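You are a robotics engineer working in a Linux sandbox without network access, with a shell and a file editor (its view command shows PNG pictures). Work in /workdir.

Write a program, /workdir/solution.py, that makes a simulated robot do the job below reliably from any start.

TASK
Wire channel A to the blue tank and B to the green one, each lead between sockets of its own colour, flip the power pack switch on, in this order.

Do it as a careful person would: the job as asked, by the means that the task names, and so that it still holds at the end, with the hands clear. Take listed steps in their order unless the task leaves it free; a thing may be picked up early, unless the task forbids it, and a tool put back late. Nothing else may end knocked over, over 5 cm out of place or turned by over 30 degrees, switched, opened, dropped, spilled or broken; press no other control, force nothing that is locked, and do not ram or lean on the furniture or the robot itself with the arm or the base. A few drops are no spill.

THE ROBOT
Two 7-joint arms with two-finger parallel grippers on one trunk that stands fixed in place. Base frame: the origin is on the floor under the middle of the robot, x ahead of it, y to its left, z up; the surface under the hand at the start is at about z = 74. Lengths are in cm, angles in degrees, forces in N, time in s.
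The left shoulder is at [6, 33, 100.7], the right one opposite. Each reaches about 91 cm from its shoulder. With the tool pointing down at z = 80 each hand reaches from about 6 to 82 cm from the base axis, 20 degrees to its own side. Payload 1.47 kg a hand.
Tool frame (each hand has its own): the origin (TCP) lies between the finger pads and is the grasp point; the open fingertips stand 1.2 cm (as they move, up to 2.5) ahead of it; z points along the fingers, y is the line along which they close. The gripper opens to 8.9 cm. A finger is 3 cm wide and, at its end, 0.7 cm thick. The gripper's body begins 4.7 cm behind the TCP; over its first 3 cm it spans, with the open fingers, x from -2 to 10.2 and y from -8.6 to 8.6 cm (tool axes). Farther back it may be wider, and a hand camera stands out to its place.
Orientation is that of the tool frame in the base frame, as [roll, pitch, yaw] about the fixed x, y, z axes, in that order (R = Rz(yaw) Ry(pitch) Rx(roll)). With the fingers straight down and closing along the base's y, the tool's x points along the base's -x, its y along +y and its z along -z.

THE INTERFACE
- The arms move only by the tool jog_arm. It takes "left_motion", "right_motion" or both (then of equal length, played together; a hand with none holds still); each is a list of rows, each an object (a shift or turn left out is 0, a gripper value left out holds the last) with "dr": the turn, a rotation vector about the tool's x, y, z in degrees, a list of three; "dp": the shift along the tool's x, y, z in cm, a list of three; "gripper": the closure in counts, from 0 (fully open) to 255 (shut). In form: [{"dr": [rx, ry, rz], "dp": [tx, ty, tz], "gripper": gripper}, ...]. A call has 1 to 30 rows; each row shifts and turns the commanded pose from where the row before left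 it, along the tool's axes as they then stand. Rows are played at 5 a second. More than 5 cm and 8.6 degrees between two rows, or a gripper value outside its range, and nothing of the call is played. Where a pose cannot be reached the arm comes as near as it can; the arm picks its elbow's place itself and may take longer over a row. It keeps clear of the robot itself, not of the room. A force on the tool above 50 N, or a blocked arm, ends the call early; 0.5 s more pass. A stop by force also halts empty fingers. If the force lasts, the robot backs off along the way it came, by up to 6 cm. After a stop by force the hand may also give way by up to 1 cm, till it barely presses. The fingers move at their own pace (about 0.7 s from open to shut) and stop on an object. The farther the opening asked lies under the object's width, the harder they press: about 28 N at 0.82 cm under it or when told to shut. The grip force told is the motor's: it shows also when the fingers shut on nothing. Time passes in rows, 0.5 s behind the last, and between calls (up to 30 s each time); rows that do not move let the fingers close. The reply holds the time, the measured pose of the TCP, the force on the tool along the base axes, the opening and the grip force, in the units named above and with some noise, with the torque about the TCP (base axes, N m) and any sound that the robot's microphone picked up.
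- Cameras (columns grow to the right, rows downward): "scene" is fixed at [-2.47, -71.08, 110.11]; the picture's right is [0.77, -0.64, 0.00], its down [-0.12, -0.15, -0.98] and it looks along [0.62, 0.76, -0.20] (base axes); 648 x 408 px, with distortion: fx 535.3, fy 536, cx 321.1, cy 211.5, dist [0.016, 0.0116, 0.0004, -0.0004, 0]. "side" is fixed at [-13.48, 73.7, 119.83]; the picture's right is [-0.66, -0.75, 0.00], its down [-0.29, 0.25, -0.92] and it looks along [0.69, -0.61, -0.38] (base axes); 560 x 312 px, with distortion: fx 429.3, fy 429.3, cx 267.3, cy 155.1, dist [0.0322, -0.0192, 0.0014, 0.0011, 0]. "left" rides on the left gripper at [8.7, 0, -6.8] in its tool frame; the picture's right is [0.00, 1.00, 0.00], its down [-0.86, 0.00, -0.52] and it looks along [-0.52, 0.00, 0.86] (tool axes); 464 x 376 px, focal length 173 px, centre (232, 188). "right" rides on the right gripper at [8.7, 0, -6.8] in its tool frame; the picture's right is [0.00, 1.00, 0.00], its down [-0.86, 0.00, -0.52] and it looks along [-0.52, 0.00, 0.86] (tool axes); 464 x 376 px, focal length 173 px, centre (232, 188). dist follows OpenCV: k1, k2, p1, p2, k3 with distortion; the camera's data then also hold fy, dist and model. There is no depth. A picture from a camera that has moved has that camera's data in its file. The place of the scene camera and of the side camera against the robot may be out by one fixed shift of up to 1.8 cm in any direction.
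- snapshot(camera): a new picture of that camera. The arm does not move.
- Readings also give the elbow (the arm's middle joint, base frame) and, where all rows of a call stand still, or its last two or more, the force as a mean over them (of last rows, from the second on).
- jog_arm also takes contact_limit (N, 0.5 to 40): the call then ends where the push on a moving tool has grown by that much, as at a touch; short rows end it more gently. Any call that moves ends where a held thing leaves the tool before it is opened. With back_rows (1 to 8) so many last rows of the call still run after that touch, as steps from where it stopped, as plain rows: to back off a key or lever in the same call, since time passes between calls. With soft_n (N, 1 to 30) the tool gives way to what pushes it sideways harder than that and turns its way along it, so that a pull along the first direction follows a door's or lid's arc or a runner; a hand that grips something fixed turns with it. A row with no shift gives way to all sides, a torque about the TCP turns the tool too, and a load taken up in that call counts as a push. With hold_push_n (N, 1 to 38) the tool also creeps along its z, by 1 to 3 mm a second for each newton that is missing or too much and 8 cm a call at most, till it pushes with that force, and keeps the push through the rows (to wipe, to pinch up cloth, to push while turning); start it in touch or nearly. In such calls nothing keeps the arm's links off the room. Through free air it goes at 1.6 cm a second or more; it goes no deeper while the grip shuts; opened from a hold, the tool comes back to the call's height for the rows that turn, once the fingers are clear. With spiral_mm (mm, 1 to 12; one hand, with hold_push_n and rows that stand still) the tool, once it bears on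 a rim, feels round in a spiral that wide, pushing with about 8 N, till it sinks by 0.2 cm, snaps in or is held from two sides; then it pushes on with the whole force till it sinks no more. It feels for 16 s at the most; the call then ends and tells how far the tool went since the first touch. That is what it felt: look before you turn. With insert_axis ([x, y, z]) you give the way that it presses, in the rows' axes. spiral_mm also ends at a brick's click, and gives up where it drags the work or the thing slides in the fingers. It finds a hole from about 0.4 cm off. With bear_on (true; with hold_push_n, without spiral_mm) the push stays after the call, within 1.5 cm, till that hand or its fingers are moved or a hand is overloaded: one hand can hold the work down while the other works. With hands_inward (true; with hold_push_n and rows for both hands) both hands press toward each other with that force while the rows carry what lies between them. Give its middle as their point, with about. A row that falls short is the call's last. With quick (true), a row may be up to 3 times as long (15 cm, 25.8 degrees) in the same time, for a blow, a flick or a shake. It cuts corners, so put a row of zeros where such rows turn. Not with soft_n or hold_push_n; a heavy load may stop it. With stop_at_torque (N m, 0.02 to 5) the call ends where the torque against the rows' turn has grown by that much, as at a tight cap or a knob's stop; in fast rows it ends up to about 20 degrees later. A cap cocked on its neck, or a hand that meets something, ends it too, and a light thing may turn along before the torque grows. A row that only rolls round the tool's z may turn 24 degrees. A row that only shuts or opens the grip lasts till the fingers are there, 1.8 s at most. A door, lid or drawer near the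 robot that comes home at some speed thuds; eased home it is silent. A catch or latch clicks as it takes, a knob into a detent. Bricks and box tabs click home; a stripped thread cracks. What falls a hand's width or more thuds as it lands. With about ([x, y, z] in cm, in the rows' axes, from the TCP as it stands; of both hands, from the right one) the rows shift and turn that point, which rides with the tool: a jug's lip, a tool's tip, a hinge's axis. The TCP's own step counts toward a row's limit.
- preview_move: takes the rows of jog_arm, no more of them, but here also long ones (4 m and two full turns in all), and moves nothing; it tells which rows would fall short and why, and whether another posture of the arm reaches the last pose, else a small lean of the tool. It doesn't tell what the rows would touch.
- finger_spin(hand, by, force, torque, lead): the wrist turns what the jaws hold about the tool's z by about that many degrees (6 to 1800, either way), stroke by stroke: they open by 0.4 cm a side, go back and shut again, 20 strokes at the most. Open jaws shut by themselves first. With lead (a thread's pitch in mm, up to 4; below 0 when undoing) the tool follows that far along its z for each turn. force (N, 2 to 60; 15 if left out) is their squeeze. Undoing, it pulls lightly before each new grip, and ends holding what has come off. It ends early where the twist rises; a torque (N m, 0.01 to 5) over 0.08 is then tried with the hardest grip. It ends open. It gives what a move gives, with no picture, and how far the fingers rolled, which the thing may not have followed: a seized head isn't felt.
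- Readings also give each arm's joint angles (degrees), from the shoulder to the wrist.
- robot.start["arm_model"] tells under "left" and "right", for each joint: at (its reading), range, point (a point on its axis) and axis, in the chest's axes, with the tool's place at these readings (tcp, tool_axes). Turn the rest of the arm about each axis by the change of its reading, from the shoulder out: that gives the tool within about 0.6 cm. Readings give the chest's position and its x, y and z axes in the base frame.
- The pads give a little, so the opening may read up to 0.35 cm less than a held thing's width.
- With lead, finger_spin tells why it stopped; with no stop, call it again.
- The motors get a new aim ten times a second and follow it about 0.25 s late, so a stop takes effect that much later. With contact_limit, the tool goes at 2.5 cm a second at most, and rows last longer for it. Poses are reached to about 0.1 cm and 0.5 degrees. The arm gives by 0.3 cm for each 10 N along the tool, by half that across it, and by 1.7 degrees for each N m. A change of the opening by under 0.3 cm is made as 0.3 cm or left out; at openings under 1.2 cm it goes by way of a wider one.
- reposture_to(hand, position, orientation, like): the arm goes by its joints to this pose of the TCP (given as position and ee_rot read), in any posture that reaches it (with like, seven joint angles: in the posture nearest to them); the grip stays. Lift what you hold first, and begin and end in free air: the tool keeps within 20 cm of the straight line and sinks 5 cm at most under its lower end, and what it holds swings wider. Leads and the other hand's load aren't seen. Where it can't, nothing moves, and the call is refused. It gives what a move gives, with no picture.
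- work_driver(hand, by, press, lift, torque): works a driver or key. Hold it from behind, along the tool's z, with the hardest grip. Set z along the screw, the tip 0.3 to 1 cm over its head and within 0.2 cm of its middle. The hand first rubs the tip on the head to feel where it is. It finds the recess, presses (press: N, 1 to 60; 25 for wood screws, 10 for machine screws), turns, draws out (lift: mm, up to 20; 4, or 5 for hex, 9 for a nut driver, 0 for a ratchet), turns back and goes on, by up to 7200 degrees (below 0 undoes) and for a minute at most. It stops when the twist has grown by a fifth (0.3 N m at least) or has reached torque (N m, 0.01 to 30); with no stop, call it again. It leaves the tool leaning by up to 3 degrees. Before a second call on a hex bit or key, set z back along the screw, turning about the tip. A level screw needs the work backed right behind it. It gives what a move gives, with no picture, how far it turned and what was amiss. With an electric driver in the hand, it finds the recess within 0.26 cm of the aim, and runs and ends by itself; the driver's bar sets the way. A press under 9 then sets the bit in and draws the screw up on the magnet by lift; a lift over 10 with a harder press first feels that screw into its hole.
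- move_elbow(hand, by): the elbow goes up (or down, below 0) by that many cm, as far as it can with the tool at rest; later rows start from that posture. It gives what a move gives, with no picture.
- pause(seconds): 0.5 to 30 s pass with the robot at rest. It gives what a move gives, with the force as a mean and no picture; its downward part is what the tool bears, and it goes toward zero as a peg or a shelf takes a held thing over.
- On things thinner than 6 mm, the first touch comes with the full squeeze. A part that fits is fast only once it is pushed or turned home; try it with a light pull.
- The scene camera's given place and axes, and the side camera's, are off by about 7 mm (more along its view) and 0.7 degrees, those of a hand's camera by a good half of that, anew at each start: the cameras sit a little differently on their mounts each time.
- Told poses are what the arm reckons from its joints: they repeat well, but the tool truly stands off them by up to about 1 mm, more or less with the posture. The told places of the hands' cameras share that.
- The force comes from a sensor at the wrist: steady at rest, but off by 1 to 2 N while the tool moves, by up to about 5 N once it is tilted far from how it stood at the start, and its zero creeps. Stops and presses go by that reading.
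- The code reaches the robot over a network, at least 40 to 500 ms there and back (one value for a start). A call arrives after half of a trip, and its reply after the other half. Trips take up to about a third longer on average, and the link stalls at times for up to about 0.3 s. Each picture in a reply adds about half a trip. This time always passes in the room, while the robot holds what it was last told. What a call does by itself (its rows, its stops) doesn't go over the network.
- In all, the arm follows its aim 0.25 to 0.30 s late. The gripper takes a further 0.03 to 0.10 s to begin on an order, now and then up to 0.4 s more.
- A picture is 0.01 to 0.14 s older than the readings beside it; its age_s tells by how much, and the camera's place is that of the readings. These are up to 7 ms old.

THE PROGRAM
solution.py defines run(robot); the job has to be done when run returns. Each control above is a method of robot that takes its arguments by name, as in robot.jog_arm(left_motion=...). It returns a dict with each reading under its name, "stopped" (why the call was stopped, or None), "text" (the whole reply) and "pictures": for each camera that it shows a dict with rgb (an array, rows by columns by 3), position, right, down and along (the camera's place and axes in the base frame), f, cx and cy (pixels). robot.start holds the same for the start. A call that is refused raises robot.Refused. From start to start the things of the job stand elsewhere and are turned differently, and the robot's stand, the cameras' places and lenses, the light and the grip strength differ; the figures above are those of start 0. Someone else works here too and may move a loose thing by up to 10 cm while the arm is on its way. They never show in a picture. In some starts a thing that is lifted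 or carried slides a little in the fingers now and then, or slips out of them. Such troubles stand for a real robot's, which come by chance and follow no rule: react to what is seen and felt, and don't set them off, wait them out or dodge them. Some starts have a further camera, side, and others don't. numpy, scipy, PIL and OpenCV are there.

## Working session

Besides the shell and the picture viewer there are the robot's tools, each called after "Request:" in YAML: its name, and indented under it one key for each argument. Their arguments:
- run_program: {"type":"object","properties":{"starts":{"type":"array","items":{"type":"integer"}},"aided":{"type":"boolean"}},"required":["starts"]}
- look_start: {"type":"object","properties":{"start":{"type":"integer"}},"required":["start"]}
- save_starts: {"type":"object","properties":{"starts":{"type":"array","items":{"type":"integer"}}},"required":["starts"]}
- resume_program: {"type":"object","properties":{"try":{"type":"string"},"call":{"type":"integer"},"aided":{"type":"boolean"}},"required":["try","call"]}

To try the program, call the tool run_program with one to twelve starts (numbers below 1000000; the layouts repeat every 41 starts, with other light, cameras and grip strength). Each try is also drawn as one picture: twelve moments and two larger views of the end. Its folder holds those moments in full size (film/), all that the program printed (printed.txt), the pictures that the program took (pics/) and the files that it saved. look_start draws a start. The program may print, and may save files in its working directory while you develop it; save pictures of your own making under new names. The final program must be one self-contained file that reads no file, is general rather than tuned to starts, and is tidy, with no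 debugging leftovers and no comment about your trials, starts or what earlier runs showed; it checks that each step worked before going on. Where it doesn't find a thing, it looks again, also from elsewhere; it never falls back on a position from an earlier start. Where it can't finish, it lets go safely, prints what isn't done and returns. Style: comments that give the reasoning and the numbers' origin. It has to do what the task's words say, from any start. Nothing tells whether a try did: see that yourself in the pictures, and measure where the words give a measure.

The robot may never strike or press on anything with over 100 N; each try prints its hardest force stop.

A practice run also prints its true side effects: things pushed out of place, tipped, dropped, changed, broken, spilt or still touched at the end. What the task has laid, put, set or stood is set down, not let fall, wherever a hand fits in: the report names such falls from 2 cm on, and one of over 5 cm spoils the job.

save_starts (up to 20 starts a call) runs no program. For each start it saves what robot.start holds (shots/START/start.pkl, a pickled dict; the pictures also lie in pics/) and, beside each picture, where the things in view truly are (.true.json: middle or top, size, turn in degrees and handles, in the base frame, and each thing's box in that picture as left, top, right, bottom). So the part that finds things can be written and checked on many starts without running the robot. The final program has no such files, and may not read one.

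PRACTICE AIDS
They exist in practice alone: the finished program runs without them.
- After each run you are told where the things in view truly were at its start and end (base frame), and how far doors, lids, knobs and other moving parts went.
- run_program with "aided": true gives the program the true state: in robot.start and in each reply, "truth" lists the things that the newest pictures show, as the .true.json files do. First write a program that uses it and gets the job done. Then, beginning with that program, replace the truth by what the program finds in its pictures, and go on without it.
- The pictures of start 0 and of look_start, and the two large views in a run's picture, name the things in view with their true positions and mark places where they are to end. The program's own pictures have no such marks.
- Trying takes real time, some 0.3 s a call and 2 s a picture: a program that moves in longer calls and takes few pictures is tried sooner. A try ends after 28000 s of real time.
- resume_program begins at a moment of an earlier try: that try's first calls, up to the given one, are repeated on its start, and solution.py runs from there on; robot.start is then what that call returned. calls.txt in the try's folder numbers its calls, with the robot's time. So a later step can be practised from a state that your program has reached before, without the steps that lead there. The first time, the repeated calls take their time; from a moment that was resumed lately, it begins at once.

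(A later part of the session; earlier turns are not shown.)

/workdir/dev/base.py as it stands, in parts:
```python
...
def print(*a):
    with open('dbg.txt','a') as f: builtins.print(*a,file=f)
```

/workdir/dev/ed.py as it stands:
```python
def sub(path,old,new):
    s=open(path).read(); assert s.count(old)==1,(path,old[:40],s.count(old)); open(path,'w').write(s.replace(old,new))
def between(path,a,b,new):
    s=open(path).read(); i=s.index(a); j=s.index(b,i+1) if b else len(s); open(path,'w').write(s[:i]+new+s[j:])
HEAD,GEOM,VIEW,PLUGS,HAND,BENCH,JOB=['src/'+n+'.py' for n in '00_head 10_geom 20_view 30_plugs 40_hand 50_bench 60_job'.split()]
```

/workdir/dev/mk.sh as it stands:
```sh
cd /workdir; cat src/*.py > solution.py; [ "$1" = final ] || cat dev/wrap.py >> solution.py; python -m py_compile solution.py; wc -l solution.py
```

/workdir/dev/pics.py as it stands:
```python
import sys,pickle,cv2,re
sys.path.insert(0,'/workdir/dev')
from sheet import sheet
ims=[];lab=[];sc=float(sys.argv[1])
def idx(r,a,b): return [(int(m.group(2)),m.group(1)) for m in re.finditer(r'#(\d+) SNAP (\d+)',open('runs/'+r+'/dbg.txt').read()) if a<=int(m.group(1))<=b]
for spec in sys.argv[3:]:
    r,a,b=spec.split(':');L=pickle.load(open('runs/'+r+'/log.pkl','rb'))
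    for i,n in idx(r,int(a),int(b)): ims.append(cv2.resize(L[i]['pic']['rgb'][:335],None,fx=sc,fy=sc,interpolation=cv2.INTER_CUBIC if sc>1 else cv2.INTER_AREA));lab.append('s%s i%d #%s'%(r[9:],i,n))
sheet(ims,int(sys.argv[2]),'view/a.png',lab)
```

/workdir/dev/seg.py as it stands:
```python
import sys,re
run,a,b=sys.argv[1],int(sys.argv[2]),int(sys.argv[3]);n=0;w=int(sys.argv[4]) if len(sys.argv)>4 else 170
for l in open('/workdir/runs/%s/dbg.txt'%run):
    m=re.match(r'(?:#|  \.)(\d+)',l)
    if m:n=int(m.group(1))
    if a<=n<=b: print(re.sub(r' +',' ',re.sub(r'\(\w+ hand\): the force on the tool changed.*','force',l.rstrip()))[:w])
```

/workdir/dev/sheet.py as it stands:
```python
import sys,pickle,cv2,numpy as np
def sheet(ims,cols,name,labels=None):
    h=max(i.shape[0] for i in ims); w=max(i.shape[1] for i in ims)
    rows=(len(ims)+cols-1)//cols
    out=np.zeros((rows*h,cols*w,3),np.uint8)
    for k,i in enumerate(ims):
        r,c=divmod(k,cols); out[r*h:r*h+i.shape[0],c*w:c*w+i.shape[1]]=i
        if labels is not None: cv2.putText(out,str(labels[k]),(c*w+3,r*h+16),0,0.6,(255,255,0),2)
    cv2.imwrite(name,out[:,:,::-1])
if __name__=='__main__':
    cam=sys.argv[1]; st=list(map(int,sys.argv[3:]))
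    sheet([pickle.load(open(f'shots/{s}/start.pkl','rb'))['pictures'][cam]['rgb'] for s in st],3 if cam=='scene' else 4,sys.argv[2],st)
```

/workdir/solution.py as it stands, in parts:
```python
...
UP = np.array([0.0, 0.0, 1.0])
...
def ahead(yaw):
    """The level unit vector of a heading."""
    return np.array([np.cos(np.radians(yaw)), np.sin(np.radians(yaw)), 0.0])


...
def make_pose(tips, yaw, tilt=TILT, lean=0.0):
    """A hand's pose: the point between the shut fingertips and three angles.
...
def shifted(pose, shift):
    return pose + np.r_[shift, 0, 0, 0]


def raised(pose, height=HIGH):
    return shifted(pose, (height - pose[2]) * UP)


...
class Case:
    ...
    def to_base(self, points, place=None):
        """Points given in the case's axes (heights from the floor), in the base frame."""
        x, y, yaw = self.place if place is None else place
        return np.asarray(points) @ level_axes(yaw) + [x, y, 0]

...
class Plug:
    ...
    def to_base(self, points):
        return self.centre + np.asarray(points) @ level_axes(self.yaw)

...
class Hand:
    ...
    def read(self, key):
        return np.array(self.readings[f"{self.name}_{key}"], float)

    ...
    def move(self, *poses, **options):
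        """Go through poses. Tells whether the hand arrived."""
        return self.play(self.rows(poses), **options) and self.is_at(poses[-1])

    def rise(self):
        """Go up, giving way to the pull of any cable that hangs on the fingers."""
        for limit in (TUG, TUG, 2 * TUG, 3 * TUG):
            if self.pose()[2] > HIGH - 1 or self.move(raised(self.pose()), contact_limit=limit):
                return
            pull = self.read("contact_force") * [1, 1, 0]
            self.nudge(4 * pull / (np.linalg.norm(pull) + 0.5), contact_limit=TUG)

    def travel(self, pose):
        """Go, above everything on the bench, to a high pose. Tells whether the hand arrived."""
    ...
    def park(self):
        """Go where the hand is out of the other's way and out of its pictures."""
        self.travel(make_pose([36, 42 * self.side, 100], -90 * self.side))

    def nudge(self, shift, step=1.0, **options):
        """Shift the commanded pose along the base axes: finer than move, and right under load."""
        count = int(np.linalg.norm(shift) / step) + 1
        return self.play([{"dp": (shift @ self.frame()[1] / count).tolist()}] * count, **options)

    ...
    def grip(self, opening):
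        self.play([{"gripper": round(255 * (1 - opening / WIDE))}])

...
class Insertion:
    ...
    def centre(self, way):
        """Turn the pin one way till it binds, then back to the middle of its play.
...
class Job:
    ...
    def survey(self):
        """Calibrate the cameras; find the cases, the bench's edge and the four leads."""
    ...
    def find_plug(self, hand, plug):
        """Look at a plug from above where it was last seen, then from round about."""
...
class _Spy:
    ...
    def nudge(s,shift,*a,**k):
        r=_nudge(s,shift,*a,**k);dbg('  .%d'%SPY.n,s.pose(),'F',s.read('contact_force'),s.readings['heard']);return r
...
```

```bash
cd /workdir && for s in 23 24 28; do echo == $s; grep -nE "stopped" runs/030_start$s/dbg.txt | cut -c1-260 | awk '{print}' | sed -E 's/\[ *-?[0-9]+( +-?[0-9]+){6}\]//' | python -c "
import sys,re,numpy as np
for l in sys.stdin:
    if 'contact_limit' not in l and 'touch' not in l: print(l.strip()[:250])
"; done; grep -E "^#(245|397) " runs/030_start23/dbg.txt runs/030_start24/dbg.txt
```

```text
== 23
56:#30 t85/214 jog l plug_in/set_down/move [41.2, 35.53, 77.11] [179.5, -10.0, 19.4] F [-0.3, -0.5, 0.0] op 1.22  stopped in row 2 (left hand): the force on the tool changed by as much as was asked; the commanded pose now lies on t
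72:#40 t110/245 jog l drag_out/nudge/nudge [41.92, 35.44, 77.63] [-180.0, -0.1, -0.2] F [0.1, 0.5, 0.8] op 0.0  stopped in row 8 (left hand): the force on the tool changed by as much as was asked; the commanded pose now lies
75:#42 t112/251 jog l drag_out/nudge/nudge [41.81, 36.85, 77.64] [179.9, -0.2, -0.3] F [0.2, 0.2, 0.1] op 0.0  stopped in row 8 (left hand): the force on the tool passed its limit at 50 N (the readings are from after the sto
239:#144 t276/503 jog l plug_in/aim/carry/move [43.81, 11.98, 81.75] [180.0, -10.0, -63.1] F [-0.4, 0.3, -0.2] op 0.0  stopped in row 3 (left hand): the held thing left the tool; the commanded pose is now the measured one
381:#233 t412/751 jog r plug_in/aim/carry/move [43.62, -19.68, 81.78] [-179.8, -9.9, 19.5] F [-0.1, -0.9, 0.1] op 0.0  stopped in row 7 (right hand): the held thing left the tool; the commanded pose is now the measured one
400:#243 t442/787 jog r drag_out/nudge/nudge [44.62, -16.78, 77.64] [180.0, 0.1, -0.2] F [-0.3, -0.7, 1.1] op 0.0  stopped in row 9 (right hand): the force on the tool changed by as much as was asked; the commanded pose now lies on
403:#245 t448/808 jog r drag_out/nudge/nudge [43.83, -11.8, 77.64] [179.8, 0.0, -0.4] F [0.0, -0.5, 1.0] op 0.0  stopped in row 20 (right hand): the force on the tool passed its limit at 64 N (the readings are from after the stop);
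== 24
201:#126 t227/380 jog l set_down/carry/move [40.38, -4.45, 81.77] [-179.8, -0.3, 123.7] F [2.7, -0.6, -1.4] op 1.2  stopped in row 5 (left hand): the force on the tool changed by as much as was asked; the commanded pose now lies on
202:#127 t230/388 jog l make_way/set_down/move [40.3, -4.44, 77.78] [-179.4, -0.1, 123.1] F [-0.4, 0.3, 0.8] op 1.2  stopped in row 2 (left hand): the force on the tool changed by as much as was asked; the commanded pose now lies o
372:#233 t408/657 jog r plug_in/aim/carry/move [39.42, -9.14, 81.33] [179.8, -9.9, 154.5] F [2.6, -0.5, -1.3] op 1.2  stopped in row 3 (right hand): the force on the tool changed by as much as was asked; the commanded pose n
380:#236 t418/688 jog r plug_in/set_down/move [37.43, -12.49, 78.31] [179.3, -9.2, 154.6] F [4.8, 0.1, -1.0] op 1.2  stopped in row 2 (right hand): the force on the tool changed by as much as was asked; the commanded pose no
417:#257 t462/770 jog r plug_in/set_down/move [40.04, -8.08, 78.7] [-179.6, 0.3, 174.0] F [2.9, -1.7, -0.3] op 1.2  stopped in row 2 (right hand): the force on the tool changed by as much as was asked; the commanded pose now
433:#267 t491/808 jog r drag_out/nudge/nudge [38.72, -7.3, 77.61] [179.9, -0.2, 160.2] F [0.0, 0.4, 0.5] op 0.0  stopped in row 8 (right hand): the force on the tool changed by as much as was asked; the commanded pose now li
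481:#295 t564/916 jog r drag_out/nudge/nudge [39.46, -16.16, 77.62] [-179.9, -0.1, 140.3] F [-0.4, 0.1, 1.0] op 0.0  stopped in row 8 (right hand): the force on the tool changed by as much as was asked; the commanded pose no
640:#397 t744/1226 jog r take/nudge/nudge [51.72, -23.56, 77.24] [-164.0, -0.1, -72.3] F [0.1, -2.5, 0.5] op 1.2  stopped in row 5 (right hand): the force on the tool changed by as much as was asked; the commanded pose now lies on
646:#398 t751/1269 jog r set_down/carry/move [51.83, -23.49, 80.45] [-163.9, 0.0, -72.1] F [-0.7, 0.0, -0.4] op 1.2  stopped in row 2 (right hand): the force on the tool changed by as much as was asked; the commanded pose now lies
664:#410 t792/1341 jog r drag_out/nudge/nudge [53.68, -27.38, 78.1] [179.8, 0.4, 180.0] F [0.0, -0.1, 1.1] op 0.0  stopped in row 5 (right hand): the force on the tool changed by as much as was asked; the commanded pose now
693:#427 t837/1440 jog r set_down/carry/move [41.6, -23.92, 81.67] [-169.9, -9.9, -66.9] F [1.7, 1.5, -0.1] op 1.25  stopped in row 6 (right hand): the force on the tool changed by as much as was asked; the commanded pose now lies
710:#438 t873/1513 jog r drag_out/nudge/nudge [42.6, -24.39, 77.92] [179.8, 0.0, 0.0] F [0.8, 0.1, 2.1] op 0.0  stopped in row 7 (right hand): the force on the tool changed by as much as was asked; the commanded pose now lies on th
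738:#454 t907/1574 jog r set_down/carry/move [43.15, -26.54, 81.9] [179.9, -0.3, -75.7] F [3.3, 2.1, -1.1] op 1.2  stopped in row 3 (right hand): the force on the tool changed by as much as was asked; the commanded pose now lies on
755:#465 t940/1631 jog r drag_out/nudge/nudge [41.77, -24.7, 77.66] [180.0, 0.4, -0.3] F [0.1, 0.1, 1.8] op 0.0  stopped in row 9 (right hand): the force on the tool changed by as much as was asked; the commanded pose now lies on t
758:#467 t942/1645 jog r drag_out/nudge/nudge [41.59, -25.93, 77.63] [180.0, 0.2, -0.3] F [0.1, -0.2, 2.0] op 0.0  stopped in row 7 (right hand): the force on the tool passed its limit at 50 N (the readings are from after the stop)
784:#481 t970/1687 jog r set_down/carry/move [43.34, -27.28, 81.51] [180.0, -0.2, -77.7] F [2.3, 1.9, -0.7] op 1.2  stopped in row 3 (right hand): the force on the tool changed by as much as was asked; the commanded pose now lies o
801:#492 t1005/1740 jog r drag_out/nudge/nudge [42.82, -25.72, 77.62] [-179.9, -0.2, 0.1] F [0.2, 0.4, 1.2] op 0.0  stopped in row 9 (right hand): the force on the tool changed by as much as was asked; the commanded pose now lies o
829:#508 t1038/1800 jog r set_down/carry/move [44.35, -26.85, 81.67] [-179.6, 0.0, -69.6] F [2.7, 2.3, -1.2] op 1.2  stopped in row 3 (right hand): the force on the tool changed by as much as was asked; the commanded pose now lies
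846:#519 t1074/1855 jog r drag_out/nudge/nudge [44.01, -26.22, 77.64] [-179.8, -0.1, -0.2] F [0.3, 0.1, 1.2] op 0.0  stopped in row 9 (right hand): the force on the tool changed by as much as was asked; the commanded pose now lies
940:#587 t1168/2213 jog r set_down/carry/move [42.6, -14.57, 81.8] [179.8, -3.2, -1.3] F [1.9, 0.0, -0.6] op 1.2  stopped in row 4 (right hand): the force on the tool changed by as much as was asked; the commanded pose now lies on
941:#588 t1171/2228 jog r plug_in/set_down/move [42.61, -14.59, 77.27] [179.8, -3.2, -1.3] F [0.4, -0.6, 1.4] op 1.2  stopped in row 2 (right hand): the force on the tool changed by as much as was asked; the commanded pose now lies
957:#598 t1198/2277 jog r drag_out/nudge/nudge [42.35, -14.76, 78.1] [179.9, 0.1, 40.1] F [1.0, -0.1, 0.8] op 0.0  stopped in row 5 (right hand): the force on the tool changed by as much as was asked; the commanded pose now lies on
== 28
289:#183 t303/530 jog r set_down/carry/move [52.67, -15.06, 77.34] [-179.7, -0.4, 117.3] F [-0.6, 0.3, -1.2] op 1.31  stopped in row 1 (right hand): the held thing left the tool; the commanded pose is now the measured one
315:#199 t336/588 jog r set_down/carry/move [49.36, -20.21, 81.82] [-179.9, -0.1, 117.0] F [-0.5, 0.5, -0.5] op 1.2  stopped in row 5 (right hand): the force on the tool passed its limit at 50 N (the readings are from after
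428:#270 t484/809 jog r drag_out/nudge/nudge [47.46, -9.51, 77.63] [179.9, -0.2, -120.1] F [-0.4, -0.2, -0.7] op 0.0  stopped in row 8 (right hand): the force on the tool changed by as much as was asked; the commanded pose now lies
runs/030_start23/dbg.txt:#245 t448/808 jog r drag_out/nudge/nudge [43.83, -11.8, 77.64] [179.8, 0.0, -0.4] F [0.0, -0.5, 1.0] op 0.0 [ 32  13  -3 136   1  30  29] stopped in row 20 (right hand): the force on the tool passed its limit at 64 N (the readings are from after the stop); the commanded pose is now the measured one 
runs/030_start23/dbg.txt:#397 t689/1272 jog r plug_in/check/travel/move [46.83, -9.02, 89.9] [180.0, -10.2, 7.7] F [-0.3, -0.2, -0.5] op 2.2 [122  -9 -89 131 -20  41  39]  
runs/030_start24/dbg.txt:#245 SNAP 39 right find_plug/observe
runs/030_start24/dbg.txt:#397 t744/1226 jog r take/nudge/nudge [51.72, -23.56, 77.24] [-164.0, -0.1, -72.3] F [0.1, -2.5, 0.5] op 1.2 [ 47  18 -29 140  46  11  48] stopped in row 5 (right hand): the force on the tool changed by as much as was asked; the commanded pose now lies on the row's line, as far along as the tool got 
```

```bash
cd /workdir && python dev/pics.py 0.62 5 030_start24:204:397
```

```text
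(no output)
```

View /workdir/view/a.png

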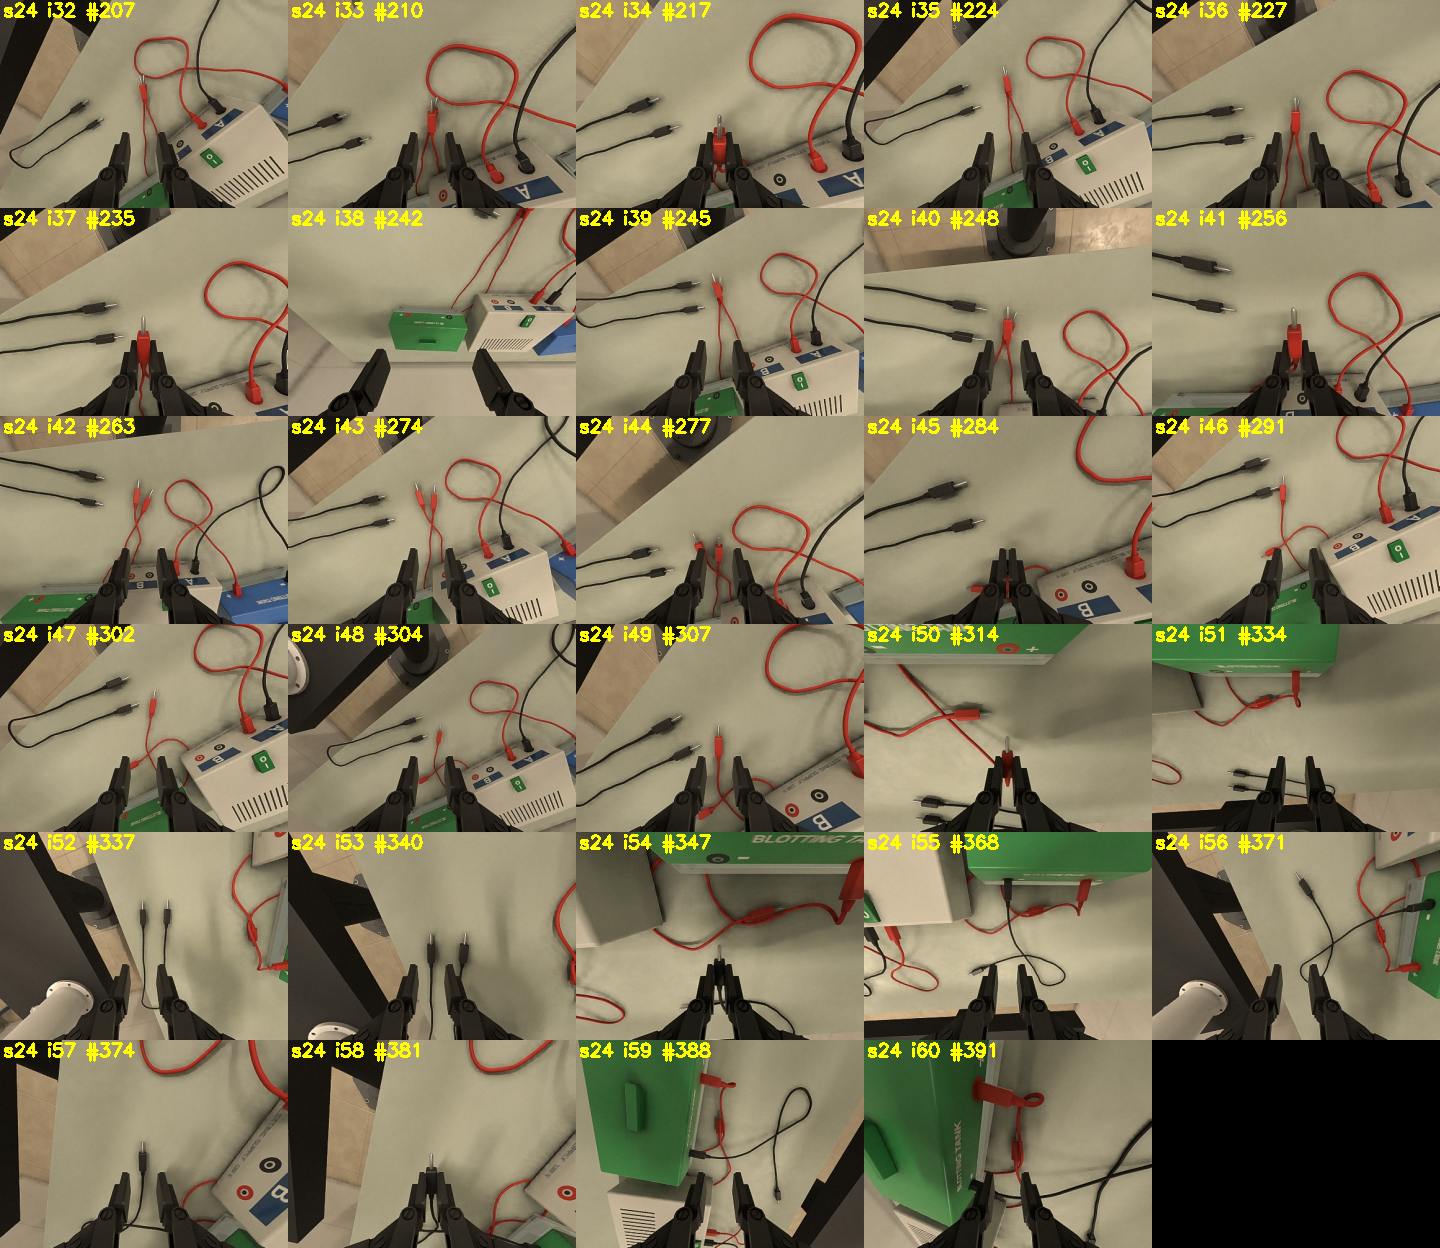

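```bash
cd /workdir && python dev/seg.py 030_start23 18 46 200 | grep -vE "travel|plan_route"; echo; python dev/seg.py 030_start23 236 249 200 | grep -vE "travel|plan_route"; python dev/pics.py 0.75 4 030_start23:14:48 030_start23:236:250
```

```text
#18 t41/103 jog l fill/take/grip [45.9, -4.04, 81.89] [-179.9, -10.3, -67.3] F [-0.4, 0.1, -0.2] op 2.96 [ 67 23 -26 119 25 33 -44]
#19 t42/104 jog l fill/take/move [45.94, -4.01, 79.36] [179.8, -9.8, -67.3] F [-0.2, 0.0, -0.2] op 2.96 [ 65 26 -23 119 28 31 -46]
 .20 [ 45.98 -4.47 74.43 -67.33 -0.2 9.8 ] F [-0.2 0. -0.3]
#21 t45/107 jog l fill/take/grip [45.82, -4.07, 76.88] [179.8, -9.8, -67.3] F [-0.3, 0.1, -0.1] op 1.22 [ 65 29 -22 118 32 29 -49]
 .22 [ 45.94 -4.48 74.77 -67.33 -0.2 9.8 ] F [-0.3 0.2 -0.5]
== take -> <grip [ 45.98 -4.47 74.42 -67.33 -0.2 9.8 ] 3.0 True [ 0.26 -0. 2.36]>
== plan_approach [<grip [ 45.98 -4.47 74.42 -67.33 -0.2 9.8 ] 3.0 True [ 0.26 -0. 2.36]> <blue black [55.9 21.47 19.21]>] -> [[-7.3 0. 0.5] 0]
#23 t62/155 jog l plug_in/aim/carry/move [43.53, 23.47, 81.45] [179.8, -10.0, 18.9] F [-0.5, -0.5, -0.4] op 1.22 [ 76 -6 -62 152 -26 25 56]
#24 SNAP 8 left fill/plug_in/aim
== align [<blue black [55.74 21.49 19.21]>] -> True
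== slide_in_hand [<grip [ 45.98 -4.47 74.42 -67.33 -0.2 9.8 ] 3.0 True [ 0.26 -0. 2.36]>] -> 0.38
#25 t66/166 jog l fill/plug_in/aim/move [49.32, 25.59, 81.61] [179.9, -10.3, 19.4] F [-0.3, -0.6, -0.6] op 1.22 [ 74 10 -61 143 8 24 26]
>> set_down [<grip [ 45.98 -4.47 74.42 -67.33 -0.2 9.8 ] 3.0 True [ 0.26 -0. 2.36]>]
== free_spot [<black [46.14 -4.66] -68> [49.96 25.81 79.34] 19.38 []] -> [41.96 26.81 74.6 ]
#26 t74/189 jog l set_down/carry/move [38.48, 25.59, 81.79] [-179.9, -9.8, 19.4] F [-0.4, -0.4, -0.4] op 1.22 [ 63 -21 -53 160 -44 32 67]
#27 SNAP 9 left set_down/observe
== observe [<grip [ 45.98 -4.47 74.42 -67.33 -0.2 9.8 ] 3.0 True [ 0.26 -0. 2.36]>] -> []
== free_spot [<black [46.14 -4.66] -68> [41.96 26.81 74.6 ] 19.38 []] -> [41.96 35.81 74.6 ]
#28 t80/202 jog l set_down/carry/move [38.53, 34.64, 81.77] [179.6, -9.4, 19.4] F [-0.4, -0.4, -0.3] op 1.22 [ 52 -29 -62 161 -53 34 55]
#29 SNAP 10 left set_down/observe
== observe [<grip [ 45.98 -4.47 74.42 -67.33 -0.2 9.8 ] 3.0 True [ 0.26 -0. 2.36]>] -> []
== free_spot [<black [46.14 -4.66] -68> [41.96 35.81 74.6 ] 19.38 []] -> [41.96 35.81 74.6 ]
#30 t85/214 jog l plug_in/set_down/move [41.2, 35.53, 77.11] [179.5, -10.0, 19.4] F [-0.3, -0.5, 0.0] op 1.22 [ 86 -8 -97 159 -41 13 47] stopped in row 2 force
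#31 t86/217 jog l set_down/release/grip [41.19, 35.53, 77.11] [179.5, -10.0, 19.4] F [-0.4, -0.5, -0.2] op 3.0 [ 86 -8 -97 159 -41 13 47]
 .32 [41.38 35.59 76.15 19.37 -0.2 10. ] F [-0.7 -0.3 -0.1]
== set_down -> None
>> take [<black [41.84 35.73] 19>]
#33 t92/222 jog l take/rise/move [40.97, 35.51, 89.96] [179.9, -10.0, 19.3] F [-0.5, -0.4, -0.3] op 3.0 [ 50 -38 -51 153 -43 52 49]
#34 t92/223 jog l fill/take/grip [40.97, 35.51, 89.95] [179.9, -9.9, 19.3] F [-0.5, -0.3, -0.3] op 3.0 [ 50 -38 -51 153 -43 52 49]
#36 SNAP 11 left find_plug/observe
== observe [] -> [<black [42.03 35.47] 43> <red [31.86 -0.57] -90> <red [36.9 0.13] -88>]
== plan_grip [<black [42.03 35.47] 43> 1] -> <grip [42.76 36.15 74.12 43.18 0. 0. ] 3.0 False None>
>> drag_out [<black [42.03 35.47] 43>]
== plan_drag [<black [42.03 35.47] 43>] -> [[42.03 35.47 75.2 0. 0. 0. ] [-0.87 4.92 0. ]]
#37 t100/237 jog l take/drag_out/grip [36.75, 33.9, 89.9] [-180.0, -9.9, 19.3] F [-0.2, -0.3, -0.2] op 0.0 [ 44 -47 -44 160 -43 56 52]
#39 t107/242 jog l take/drag_out/move [41.94, 35.46, 78.43] [-180.0, 0.0, -0.1] F [0.5, 0.3, -0.1] op 0.0 [ 88 -21 -96 149 -39 35 24]
#40 t110/245 jog l drag_out/nudge/nudge [41.92, 35.44, 77.63] [-180.0, -0.1, -0.2] F [0.1, 0.5, 0.8] op 0.0 [ 92 -21 -101 149 -40 33 25] stopped in row 8 force
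 .40 [41.92 35.44 75.13 -0.2 0. 0.1 ] F [0.1 0.5 0.8]
 .41 [41.93 35.42 75.12 -0.2 0.1 -0. ] F [-2.2 0.7 7.2]
#42 t112/251 jog l drag_out/nudge/nudge [41.81, 36.85, 77.64] [179.9, -0.2, -0.3] F [0.2, 0.2, 0.1] op 0.0 [ 89 -21 -100 149 -41 33 23] stopped in row 8 (left hand): the force on the tool passed its l
 .42 [41.82 36.85 75.14 -0.3 -0.1 0.2 ] F [0.2 0.2 0.1]
 .43 [41.88 36.83 76.16 -0.2 -0.1 0.2 ] F [ 0.1 0.2 -0.1]
== drag_out -> None
== take -> None
>> take [<black [42.03 35.47] 43>]
#44 t119/256 jog l take/rise/move [41.85, 36.89, 89.97] [179.9, -0.3, -0.3] F [0.1, 0.1, -0.1] op 0.0 [ 59 -34 -61 143 -35 59 21]
#45 t120/257 jog l fill/take/grip [41.84, 36.89, 89.96] [179.9, -0.3, -0.3] F [0.1, 0.0, -0.2] op 3.0 [ 59 -34 -61 143 -34 59 21]

#236 t420/760 jog r take/rise/move [43.4, -19.72, 89.98] [-179.8, -9.9, 19.6] F [0.0, -0.7, -0.1] op 3.0 [ 30 -15 -11 148 -4 38 3]
#237 t421/761 jog r fill/take/grip [43.4, -19.72, 89.95] [-179.8, -9.9, 19.6] F [-0.1, -0.8, 0.0] op 3.0 [ 30 -15 -11 148 -4 38 3]
#239 SNAP 38 right find_plug/observe
== observe [] -> [<black [ 32.87 -11.82] 97> <black [38.04 -9.23] 108> <red [ 48.17 -16.91] 52> <red [ 44.65 -16.7 ] 31>]
== plan_grip [<red [ 44.65 -16.7 ] 31> 1] -> <grip [ 44.44 -16.83 74.87 30.72 0. 30. ] 3.0 False None>
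>> drag_out [<red [ 44.65 -16.7 ] 31>]
== plan_drag [<red [ 44.65 -16.7 ] 31>] -> [[ 44.65 -16.7 75.2 0. 0. 0. ] [-0.87 4.92 0. ]]
#240 t433/779 jog r take/drag_out/grip [39.22, -21.23, 89.97] [-179.8, -9.9, 19.6] F [0.0, -0.7, -0.1] op 0.0 [ 29 -25 -10 156 -6 39 5]
#242 t440/784 jog r take/drag_out/move [44.61, -16.78, 78.52] [180.0, 0.1, -0.2] F [0.3, -0.7, 0.1] op 0.0 [ 28 10 -5 139 2 31 22]
#243 t442/787 jog r drag_out/nudge/nudge [44.62, -16.78, 77.64] [180.0, 0.1, -0.2] F [-0.3, -0.7, 1.1] op 0.0 [ 28 11 -5 140 2 29 22] stopped in row 9 force
 .243 [ 44.62 -16.78 75.14 -0.2 0. -0.1 ] F [-0.3 -0.7 1.1]
 .244 [ 44.64 -16.78 75.11 -0.2 0. 0. ] F [-1.2 -1.2 4.1]
#245 t448/808 jog r drag_out/nudge/nudge [43.83, -11.8, 77.64] [179.8, 0.0, -0.4] F [0.0, -0.5, 1.0] op 0.0 [ 32 13 -3 136 1 30 29] stopped in row 20 (right hand): the force on the tool passed its lim
 .245 [ 43.83 -11.81 75.14 -0.4 -0.2 0. ] F [ 0. -0.5 1. ]
 .246 [ 43.88 -11.78 76.18 -0.3 -0.1 0.1 ] F [ 0.3 -0.6 -0.2]
== drag_out -> None
== take -> None
>> take [<red [ 44.65 -16.7 ] 31>]
#247 t454/814 jog r take/rise/move [43.85, -11.82, 89.96] [179.9, -0.1, -0.4] F [0.2, -0.6, -0.3] op 0.0 [ 32 -2 -2 131 0 51 30]
#248 t455/815 jog r fill/take/grip [43.86, -11.82, 89.97] [179.9, -0.1, -0.4] F [0.1, -0.6, -0.2] op 3.0 [ 32 -2 -2 131 0 51 30]
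```

View /workdir/view/a.png

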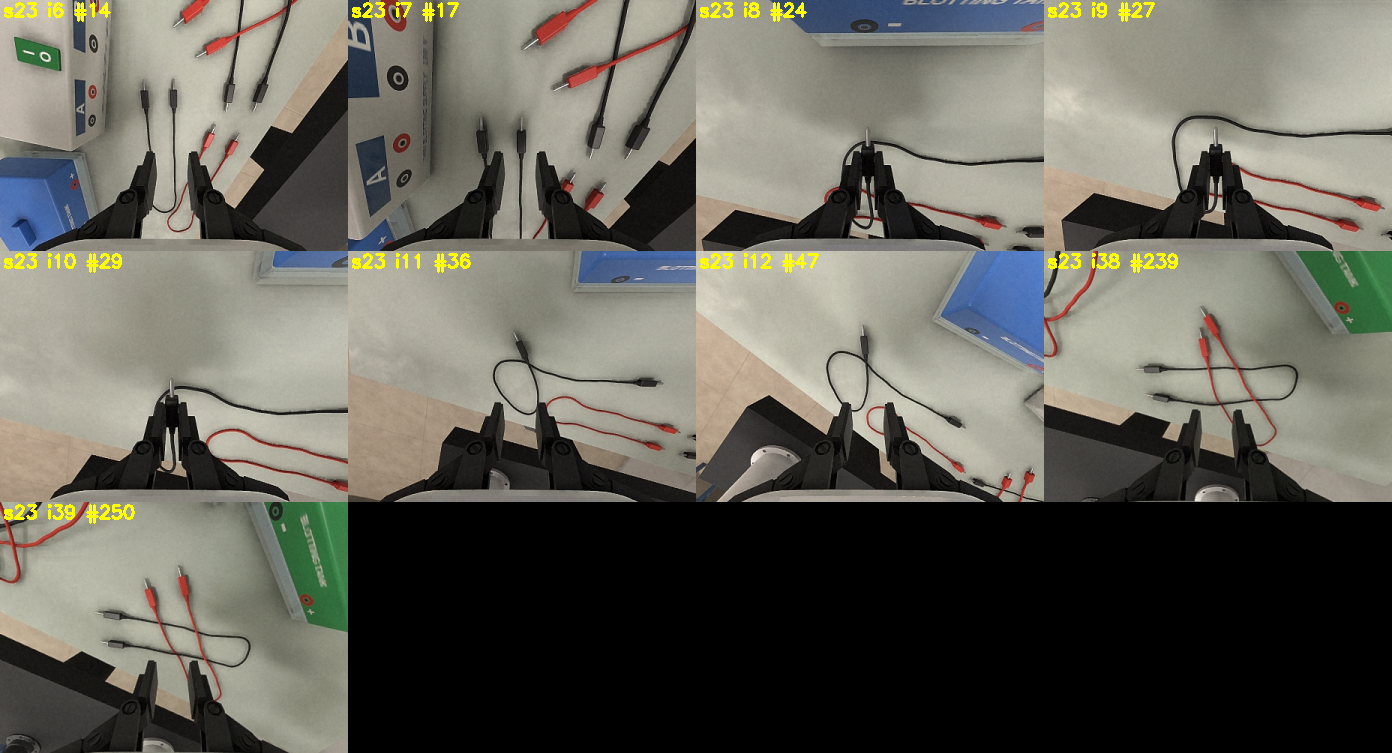

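```bash
cd /workdir && cat > dev/x_drag.py <<'EOF'

def _run(robot):
    job=Job(robot);job.survey();b=job.bench;hand=job.hands[1];job.hands[0].park()
    plug=min(job.leads['black'][1],key=lambda p:p.centre[0]);home=plug.centre.copy();rng=np.random.default_rng(1)
    for k in range(30):
        var=k%3
        hand.rise();hand.grip(3.0);job.find_plug(hand,plug);c=plug.centre.copy()
        way=5*ahead(plug.yaw+(180 if (plug.centre-home)@ahead(plug.yaw)>0 else 0)+rng.uniform(-30,30))
        pose=make_pose(plug.to_base([0,0,.6]),0,0)
        hand.grip(0);hand.travel(raised(pose));hand.move(shifted(pose,.8*UP),contact_limit=8)
        hand.nudge(-1.3*UP,.15,contact_limit=3)
        try:
            if var==0: hand.nudge(-.22*UP);f=hand.read('contact_force')[2];hand.nudge(way,.25,contact_limit=12)
            if var==1: f=0;hand.nudge(way,.25,hold_push_n=5)
            if var==2: hand.nudge(-.1*UP);f=hand.read('contact_force')[2];hand.nudge(way,.25,contact_limit=12)
        except robot.Refused as e: print(e)
        st=hand.readings['stopped'];F=hand.read('contact_force');z=hand.pose()[2]
        hand.nudge(UP);hand.rise();hand.grip(3.0);job.find_plug(hand,plug)
        print(var,f,F,round(z,2),'moved %.1f'%((plug.centre-c)@way/5),(st or '')[11:18],(st or '')[52:80])
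EOF
sh dev/mk.sh; cat dev/x_drag.py >> solution.py; python dev/seg.py 030_start26 318 378 170 | grep -vE "travel|plan_route|draw_out" | cut -c1-170 | awk 'NR<14 || NR>50'
```

```text
1558 solution.py
#319 SNAP 45 right find_plug/observe
== observe [] -> [<black [ 43.95 -18.66] 116>]
== plan_grip [<black [ 43.95 -18.66] 116> 1] -> <grip [ 44.05 -18.88 74.38 115.67 0. 10. ] 3.0 True None>
#321 t594/1025 jog r take/confirm/move [44.23, -19.26, 81.81] [-179.9, -10.0, 115.6] F [0.2, -0.3, -0.1] op 3.0 [ 142 -7 -126 140 7 38 -106]
#322 SNAP 46 right confirm/observe
== observe [] -> [<black [ 43.96 -18.63] 116>]
== plan_grip [<black [ 43.96 -18.63] 116> 2] -> <grip [ 44.07 -18.86 74.38 115.87 0. 10. ] 3.0 True None>
#323 t596/1029 jog r fill/take/grip [44.2, -19.3, 81.83] [180.0, -9.9, 115.6] F [0.0, -0.4, 0.2] op 3.0 [ 142 -6 -126 140 7 38 -106]
#324 t598/1031 jog r fill/take/move [44.33, -19.3, 79.35] [180.0, -9.9, 115.6] F [0.2, -0.5, 0.0] op 3.0 [ 143 -12 -128 140 0 34 -101]
 .325 [ 44.04 -18.85 74.42 115.6 0. 10. ] F [ 0. -0.5 0.2]
#326 t602/1034 jog r fill/take/grip [44.22, -19.24, 76.88] [180.0, -10.0, 115.6] F [0.1, -0.5, 0.0] op 1.2 [ 146 -18 -132 141 -6 30 -97]
 .327 [ 44.03 -18.86 74.76 115.6 0. 9.9 ] F [ 0.2 -0.4 -0.2]
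== take -> <grip [ 44.03 -18.85 74.42 115.6 0. 10. ] 3.0 True [0.25 0. 2.36]>
 .366 enter pin [-0.06 0.23 -0.02] F [ 0.1 0.2 -0.1] M [-3. 2. 0.] [1.6 0.1 9.9] g 27.9 in 0.22 [0 0]
 .367 enter pin [ 0.03 0.25 -0. ] F [-2.2 -0.2 0.2] M [-1. -1. -1.] [1.6 0.1 9.8] g 27.8 in 0.22 [0 0]
 .368 enter pin [ 0.03 0.26 -0.04] F [-7. -1.2 2. ] M [-0. -2. -0.] [1.6 0.1 9.6] g 27.7 in 0.22 [0 0]
#370 t661/1191 jog r find_hole/move [54.95, -13.75, 81.06] [-179.9, -9.9, 1.1] F [0.1, -0.2, -0.3] op 1.23 [ 152 -30 -128 121 -45 38 53]
 .371 [ 55.85 -13.81 78.61 1.12 0.1 9.9 ] F [-0.2 -0.1 -0.4]
 .372 enter pin [-0.17 -0.22 -0.02] F [ 0.1 -0.2 0. ] M [4. 0. 2.] [1.1 0.1 9.8] g 27.3 in 0.22 [0 0]
 .373 enter pin [ 0.02 -0.19 -0.09] F [-2.6 -0.1 0.2] M [ 3. -4. 1.] [1.1 0.1 9.7] g 28.1 in 0.22 [0 0]
 .374 enter pin [ 0.03 -0.16 -0.14] F [-7.5 -1.4 1.7] M [ 6. -10. 1.] [1.1 0.1 9.6] g 28.4 in 0.22 [0 0]
#376 t668/1207 jog r find_hole/move [55.5, -13.49, 81.19] [-179.7, 2.0, 1.1] F [-0.1, -0.8, -0.3] op 1.23 [ 154 -38 -127 109 -36 54 44]
 .377 [ 55.84 -13.52 78.55 1.09 0.3 -1.9 ] F [-0.2 -0.3 -0.2]
 .378 enter pin [-0.23 0.03 -0.77] F [ 0.2 -0. -0.3] M [ 0. 4. -1.] [ 1.1 0.3 -1.9] g 27.6 in 0.22 [0 0]
```

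Request:
run_program:
  starts: [21]
  aided: true

```text
start 21: the program ran to its end; ended at 1023 s after 421 calls; force stops 0; side effects: none; picture: runs/031_start21/film.png
truly, at the start (base frame, cm): red lead middle [36.5, 28.6, 74.2]; red plug middle [34.9, 12.7, 74.6], turned 95.0 degrees; red plug middle [39.9, 13.0, 74.6], turned 97.0 degrees; black lead middle [59.1, 22.9, 74.2]; black plug middle [52.8, 8.3, 74.6], turned 79.0 degrees; black plug middle [57.6, 7.1, 74.6], turned 73.0 degrees; black lead middle [39.9, -35.9, 74.2]; black plug middle [37.4, -20.2, 74.6], turned 97.0 degrees; black plug middle [42.4, -20.2, 74.6], turned 84.0 degrees; red lead middle [49.8, -30.6, 74.2]; red plug middle [46.9, -15.0, 74.6], turned 96.0 degrees; red plug middle [51.9, -14.9, 74.6], turned 91.0 degrees; power pack switch middle [67.1, -0.3, 83.4], turned to -12.0 degrees (shut -12.0, open 12.0)
truly, at the end (base frame, cm): red lead middle [36.5, 28.6, 74.2]; red plug middle [34.9, 12.7, 74.6], turned 95.0 degrees; red plug middle [39.9, 13.0, 74.6], turned 97.0 degrees; black lead middle [59.1, 22.9, 74.2]; black plug middle [52.8, 8.3, 74.6], turned 79.0 degrees; black plug middle [57.6, 7.1, 74.6], turned 73.0 degrees; black lead middle [43.2, -35.9, 74.2]; black plug middle [43.5, -24.5, 74.6], turned 9.0 degrees; black plug middle [45.6, -17.8, 74.6], turned 78.0 degrees; red lead middle [49.8, -30.6, 74.2]; red plug middle [47.1, -15.0, 74.6], turned 101.0 degrees; red plug middle [51.9, -14.9, 74.6], turned 91.0 degrees; power pack switch middle [67.1, -0.3, 83.4], turned to -12.0 degrees (shut -12.0, open 12.0); green blotting tank middle [66.9, -27.3, 79.3], turned -94.0 degrees; power pack middle [73.7, -1.5, 78.6],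 turned -100.0 degrees
truly, parts that move: power pack switch turns from -12 (shut) to 12 (open) degrees: -12 at the start, -12 to -12 on the way, -12 at the end
0 5.4 [ 0.2 -2.4  4.6] 75.07 moved 4.6  
1 0 [-2.   2.3  5.6] 75.07 moved 4.5  
2 3.0 [0.4 1.4 2.5] 75.1 moved 4.7  
0 5.5 [ 0.5 -2.7  5.1] 75.07 moved 4.4  
1 0 [0.  2.4 4.4] 75.1 moved 4.4  
2 2.1 [-0.5 -1.9  3.2] 75.07 moved 4.6  
0 5.9 [-1.3  2.3  4.2] 75.09 moved 4.6  
1 0 [-1.5 -2.5  5.4] 75.08 moved 4.5  
2 3.0 [-0.1  1.7  2.7] 75.09 moved 4.6  
0 5.5 [-1.8  0.4  3.5] 75.09 moved 3.1 row 16  l changed by as much as was 
1 0 [-0.6  3.   5.3] 75.06 moved 0.1  
2 2.7 [ 0.  -1.   2.8] 75.07 moved -2.1  
0 5.1 [-2.4 -2.1  6.2] 75.07 moved 4.6  
1 0 [-0.2  3.   4.3] 75.08 moved 3.3  
2 2.3 [0.4 0.8 2.6] 75.1 moved 4.0  
0 5.5 [-1.6 -2.1  5.1] 75.09 moved 4.6  
1 0 [0.1 3.3 5.2] 75.09 moved 4.6  
2 2.5 [-0.8 -1.1  2.7] 75.09 moved 4.8  
0 5.2 [0.2 2.6 4.4] 75.1 moved 4.8  
1 0 [-1.2 -1.4  3.2] 75.09 moved 4.6  
2 2.5 [-1.1  2.4  2.8] 75.08 moved 4.3  
0 5.0 [-1.6 -1.9  4.8] 75.08 moved 4.6  
1 0 [-0.4  3.   4.6] 75.08 moved 4.2  
2 2.4 [-0.2 -1.   3.1] 75.07 moved 4.6  
0 4.8 [-1.7  2.9  4.3] 75.07 moved 4.4  
1 0 [-0.5  2.9  4.5] 75.08 moved 3.1  
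2 2.6 [-1.5 -0.7  3.3] 75.07 moved 4.5  
0 4.8 [0.3 2.5 3.2] 75.09 moved 4.5  
1 0 [-1.5 -0.9  3.3] 75.08 moved 4.3  
2 2.5 [-0.5  2.3  2.8] 75.05 moved 3.9
```

```bash
cd /workdir && python - <<'EOF'
exec(open('dev/ed.py').read())
sub('dev/x_drag.py',"way=5*ahead(plug.yaw+(180 if (plug.centre-home)@ahead(plug.yaw)>0 else 0)+rng.uniform(-30,30))","way=5*ahead(plug.yaw+90+(180 if (plug.centre-home)@ahead(plug.yaw+90)>0 else 0)+rng.uniform(-30,30))")
sub('dev/x_drag.py',"var=k%3","var=(k//2)%3")
EOF
sh dev/mk.sh; cat dev/x_drag.py >> solution.py; python dev/seg.py 030_start26 327 417 170 | grep -vE "travel|plan_route|draw_out" | cut -c1-150 | awk 'NR<22 || (NR>58 && NR<85)'; python dev/pics.py 1 3 030_start26:322:331 030_start26:415:432
```

```text
1558 solution.py
 .327 [ 44.03 -18.86 74.76 115.6 0. 9.9 ] F [ 0.2 -0.4 -0.2]
== take -> <grip [ 44.03 -18.85 74.42 115.6 0. 10. ] 3.0 True [0.25 0. 2.36]>
== plan_approach [<grip [ 44.03 -18.85 74.42 115.6 0. 10. ] 3.0 True [0.25 0. 2.36]> <B black [ 59.67 -10.63 1.02]>] -> [[-7.3 0. 0.5] 0]
#328 t613/1065 jog r plug_in/aim/carry/move [48.52, -13.73, 81.65] [-179.8, -10.0, 1.4] F [0.1, -0.6, -0.5] op 1.23 [ 154 -14 -130 136 -31 29 48]
#329 SNAP 47 right fill/plug_in/aim
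== align [<B black [ 59.66 -10.59 1.22]>] -> True
== slide_in_hand [<grip [ 44.03 -18.85 74.42 115.6 0. 10. ] 3.0 True [0.25 0. 2.36]>] -> 0.08
#330 t618/1081 jog r fill/plug_in/aim/move [55.06, -13.7, 81.5] [-179.8, -9.9, 0.9] F [0.1, -0.6, -0.3] op 1.23 [ 156 -27 -132 122 -40 36 50]
>> run []
#331 t619/1084 jog r find_hole/move [55.0, -13.49, 81.1] [-179.8, -9.9, 0.9] F [-0.6, -0.2, -0.4] op 1.23 [ 157 -27 -133 122 -41 36 51]
 .332 [ 55.85 -13.57 78.65 0.93 0.2 9.9 ] F [-0.2 -0.2 -0.1]
 .333 enter pin [-0.15 -0.03 0.01] F [-0.1 -0.1 -0.3] M [ 2. -5. 0.] [1. 0.2 9.9] g 28.1 in 0.22 [0 0]
 .334 enter pin [ 0. 0.01 -0.05] F [-2.6 0. -0.1] M [ 1. -8. -1.] [1. 0.2 9.8] g 27.9 in 0.22 [0 0]
 .335 enter pin [ 0.01 0.01 -0.07] F [-7.5 -1.4 1.9] M [ 6. -13. 1.] [1. 0.1 9.7] g 28.1 in 0.22 [0 0]
#337 t625/1102 jog r find_hole/move [55.26, -13.51, 81.18] [-179.9, -5.5, 1.5] F [-0.1, -0.2, -0.5] op 1.23 [ 156 -31 -131 117 -38 42 46]
 .338 [ 55.83 -13.62 78.6 1.51 0.1 5.5 ] F [-0.1 -0.4 -0.3]
 .339 enter pin [-0.2 -0.01 -0.32] F [ 0. 0.1 -0. ] M [-1. 1. -0.] [1.5 0.1 5.5] g 28.1 in 0.22 [0 0]
 .340 enter pin [-0.05 0. -0.35] F [-3. -0.2 0.6] M [-1. 1. -1.] [1.5 0.1 5.4] g 27.5 in 0.22 [0 0]
 .341 enter pin [-0.04 0.03 -0.4 ] F [-6.5 -1. 1.7] M [ 2. -5. -0.] [ 1.5 -0. 5.3] g 27.9 in 0.22 [0 0]
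#343 t632/1120 jog r find_hole/move [54.72, -13.54, 81.02] [-179.8, -14.3, 1.5] F [0.0, -0.5, -0.3] op 1.23 [ 158 -25 -135 126 -46 30 55]
 .344 [ 55.92 -13.61 78.62 1.47 0.29 14.2 ] F [-0.2 -0.3 -0.1]
 .387 enter pin [ 0.4 0.01 -0.83] F [-11.5 -0.9 5.4] M [ 2. -8. -0.] [ 1.6 0.5 -6.3] g 27.5 in 0.00 [1. 0.]
 .388 enter pin [ 0.4 0.01 -0.84] F [-11.4 -0.4 5.2] M [ 2. -12. 0.] [ 1.4 0.4 -6.9] g 28.1 in 0.00 [1. 0.]
 .389 enter pin [ 0.56 -0.01 -0.85] F [-7.7 0.4 4.2] M [-0. -6. -1.] [ 1.6 0.5 -7.9] g 28.2 in 0.00 [1. 0.]
 .390 enter pin [ 0.79 0. -0.85] F [-7.6 0.5 4.1] M [ 2. -2. -1.] [ 1.6 0.6 -7.9] g 27.9 in 0.22 [0 0]
 .391 centre pin [ 0.83 -0. -0.87] F [-7.1 -0.8 3.6] M [ 3. -2. -3.] [ 1.4 0.3 -9.1] g 28.1 in 0.00 [1 0]
 .392 centre pin [ 0.86 -0.01 -0.87] F [-4.9 0.5 2.7] M [ 3. 1. -3.] [ 1.3 0.5 -9.9] g 27.0 in 0.00 [1 0]
 .393 centre pin [ 0.85 -0.01 -0.87] F [-6.9 1. 3.3] M [ 1. -2. -2.] [ 1.6 0.7 -10.7] g 27.8 in 0.00 [1 0]
 .394 centre pin [ 0.84 0.01 -0.86] F [-7.7 0.2 4.6] M [ 2. -8. -2.] [ 1.2 0.6 -11.9] g 27.6 in 0.00 [1 0]
 .395 centre pin [ 0.84 0. -0.86] F [-5. 0.7 2.6] M [ 0. -11. 4.] [ 1.4 0.5 -12.6] g 28.1 in 0.00 [1 0]
 .396 centre pin [ 0.8 0.01 -0.91] F [-8.1 -0.5 3.7] M [ 2. -38. -2.] [ 1.6 0.2 -13.5] g 28.4 in 0.00 [1 0]
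 .397 centre pin [ 0.89 -0. -0.89] F [-6.7 0.2 3.7] M [ 6. -1. -2.] [ 1.5 0.5 -10.7] g 27.0 in 0.00 [-3.2 -0. ]
 .398 push pin [ 1.54 -0.01 -0.95] F [-23.4 -2.3 6.7] M [ 2. -109. -12.] [ 1.6 0.1 -10.7] g 28.0 in 1.42 [0 0]
 .399 push pin [ 1.53 -0.02 -0.95] F [-4.4 1.8 2.6] M [-2. 1. -2.] [ 1.6 0.5 -10.6] g 27.8 in -0.84 [0 0]
 .400 centre pin [ 1.54 -0.02 -0.95] F [-3.9 1.6 1.4] M [-1. 6. -4.] [ 2.3 0.7 -10.5] g 28.3 in 0.00 [0 1]
 .401 centre pin [ 1.54 -0.03 -0.95] F [-5.8 1.4 2.2] M [-16. -16. -24.] [ 2.8 0.4 -10.3] g 27.3 in 0.00 [0 1]
 .402 centre pin [ 1.53 0.01 -0.93] F [-5.7 0.3 4.2] M [-6. 2. 0.] [ 0.9 0.4 -10.4] g 27.9 in 0.00 [-0. -2.7]
 .403 centre pin [ 1.52 0.01 -0.93] F [-5.3 -0.1 2. ] M [ 3. -48. 16.] [ 0.8 0.5 -10.7] g 27.9 in 0.00 [1 0]
 .404 centre pin [ 1.57 0.03 -0.89] F [-3.6 1.6 4.6] M [ -4. 36. -14.] [ 0.7 0.2 -8.6] g 27.9 in 0.00 [-3.6 -0. ]
 .405 push pin [ 2.05 0.08 -0.92] F [-24. -3.3 10.6] M [ -6. -70. 23.] [ 1.2 -0.2 -8.7] g 27.0 in 1.40 [0 0]
 .406 push pin [ 2.07 0.07 -0.91] F [-4. 2.2 3.8] M [-5. 39. -1.] [ 0.9 0.4 -8.5] g 27.9 in -0.86 [0 0]
 .407 centre pin [ 2.07 0.05 -0.94] F [-2.6 2.9 1.9] M [ 1. 39. -21.] [ 1.4 0.7 -8.4] g 27.9 in 0.00 [0 1]
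 .408 centre pin [ 2.06 0.07 -0.93] F [-5.3 -0.9 3.8] M [ 8. 7. 34.] [-0.2 0.3 -8.3] g 27.6 in 0.00 [-0. -2.5]
 .409 centre pin [ 2.06 0.07 -0.94] F [-6. 0. 2.5] M [ 4. -44. 27.] [-0.2 0.4 -8.4] g 28.8 in 0.00 [1 0]
 .410 centre pin [ 2.13 0.06 -0.81] F [-2.1 -0. 3.6] M [-7. 52. 26.] [-0.5 0.3 -6.3] g 27.4 in 0.00 [-3.4 -0. ]
 .411 push pin [ 2.62 0.17 -0.9 ] F [-23. -3.1 7.6] M [ 12. -26. 15.] [ 0. -0.1 -6.3] g 27.6 in 1.62 [0 0]
 .412 push pin [ 2.79 0.19 -0.89] F [-4.8 2.2 3.7] M [-7. 23. 22.] [-0.3 0.5 -6.1] g 27.9 in -0.83 [0 0]
```

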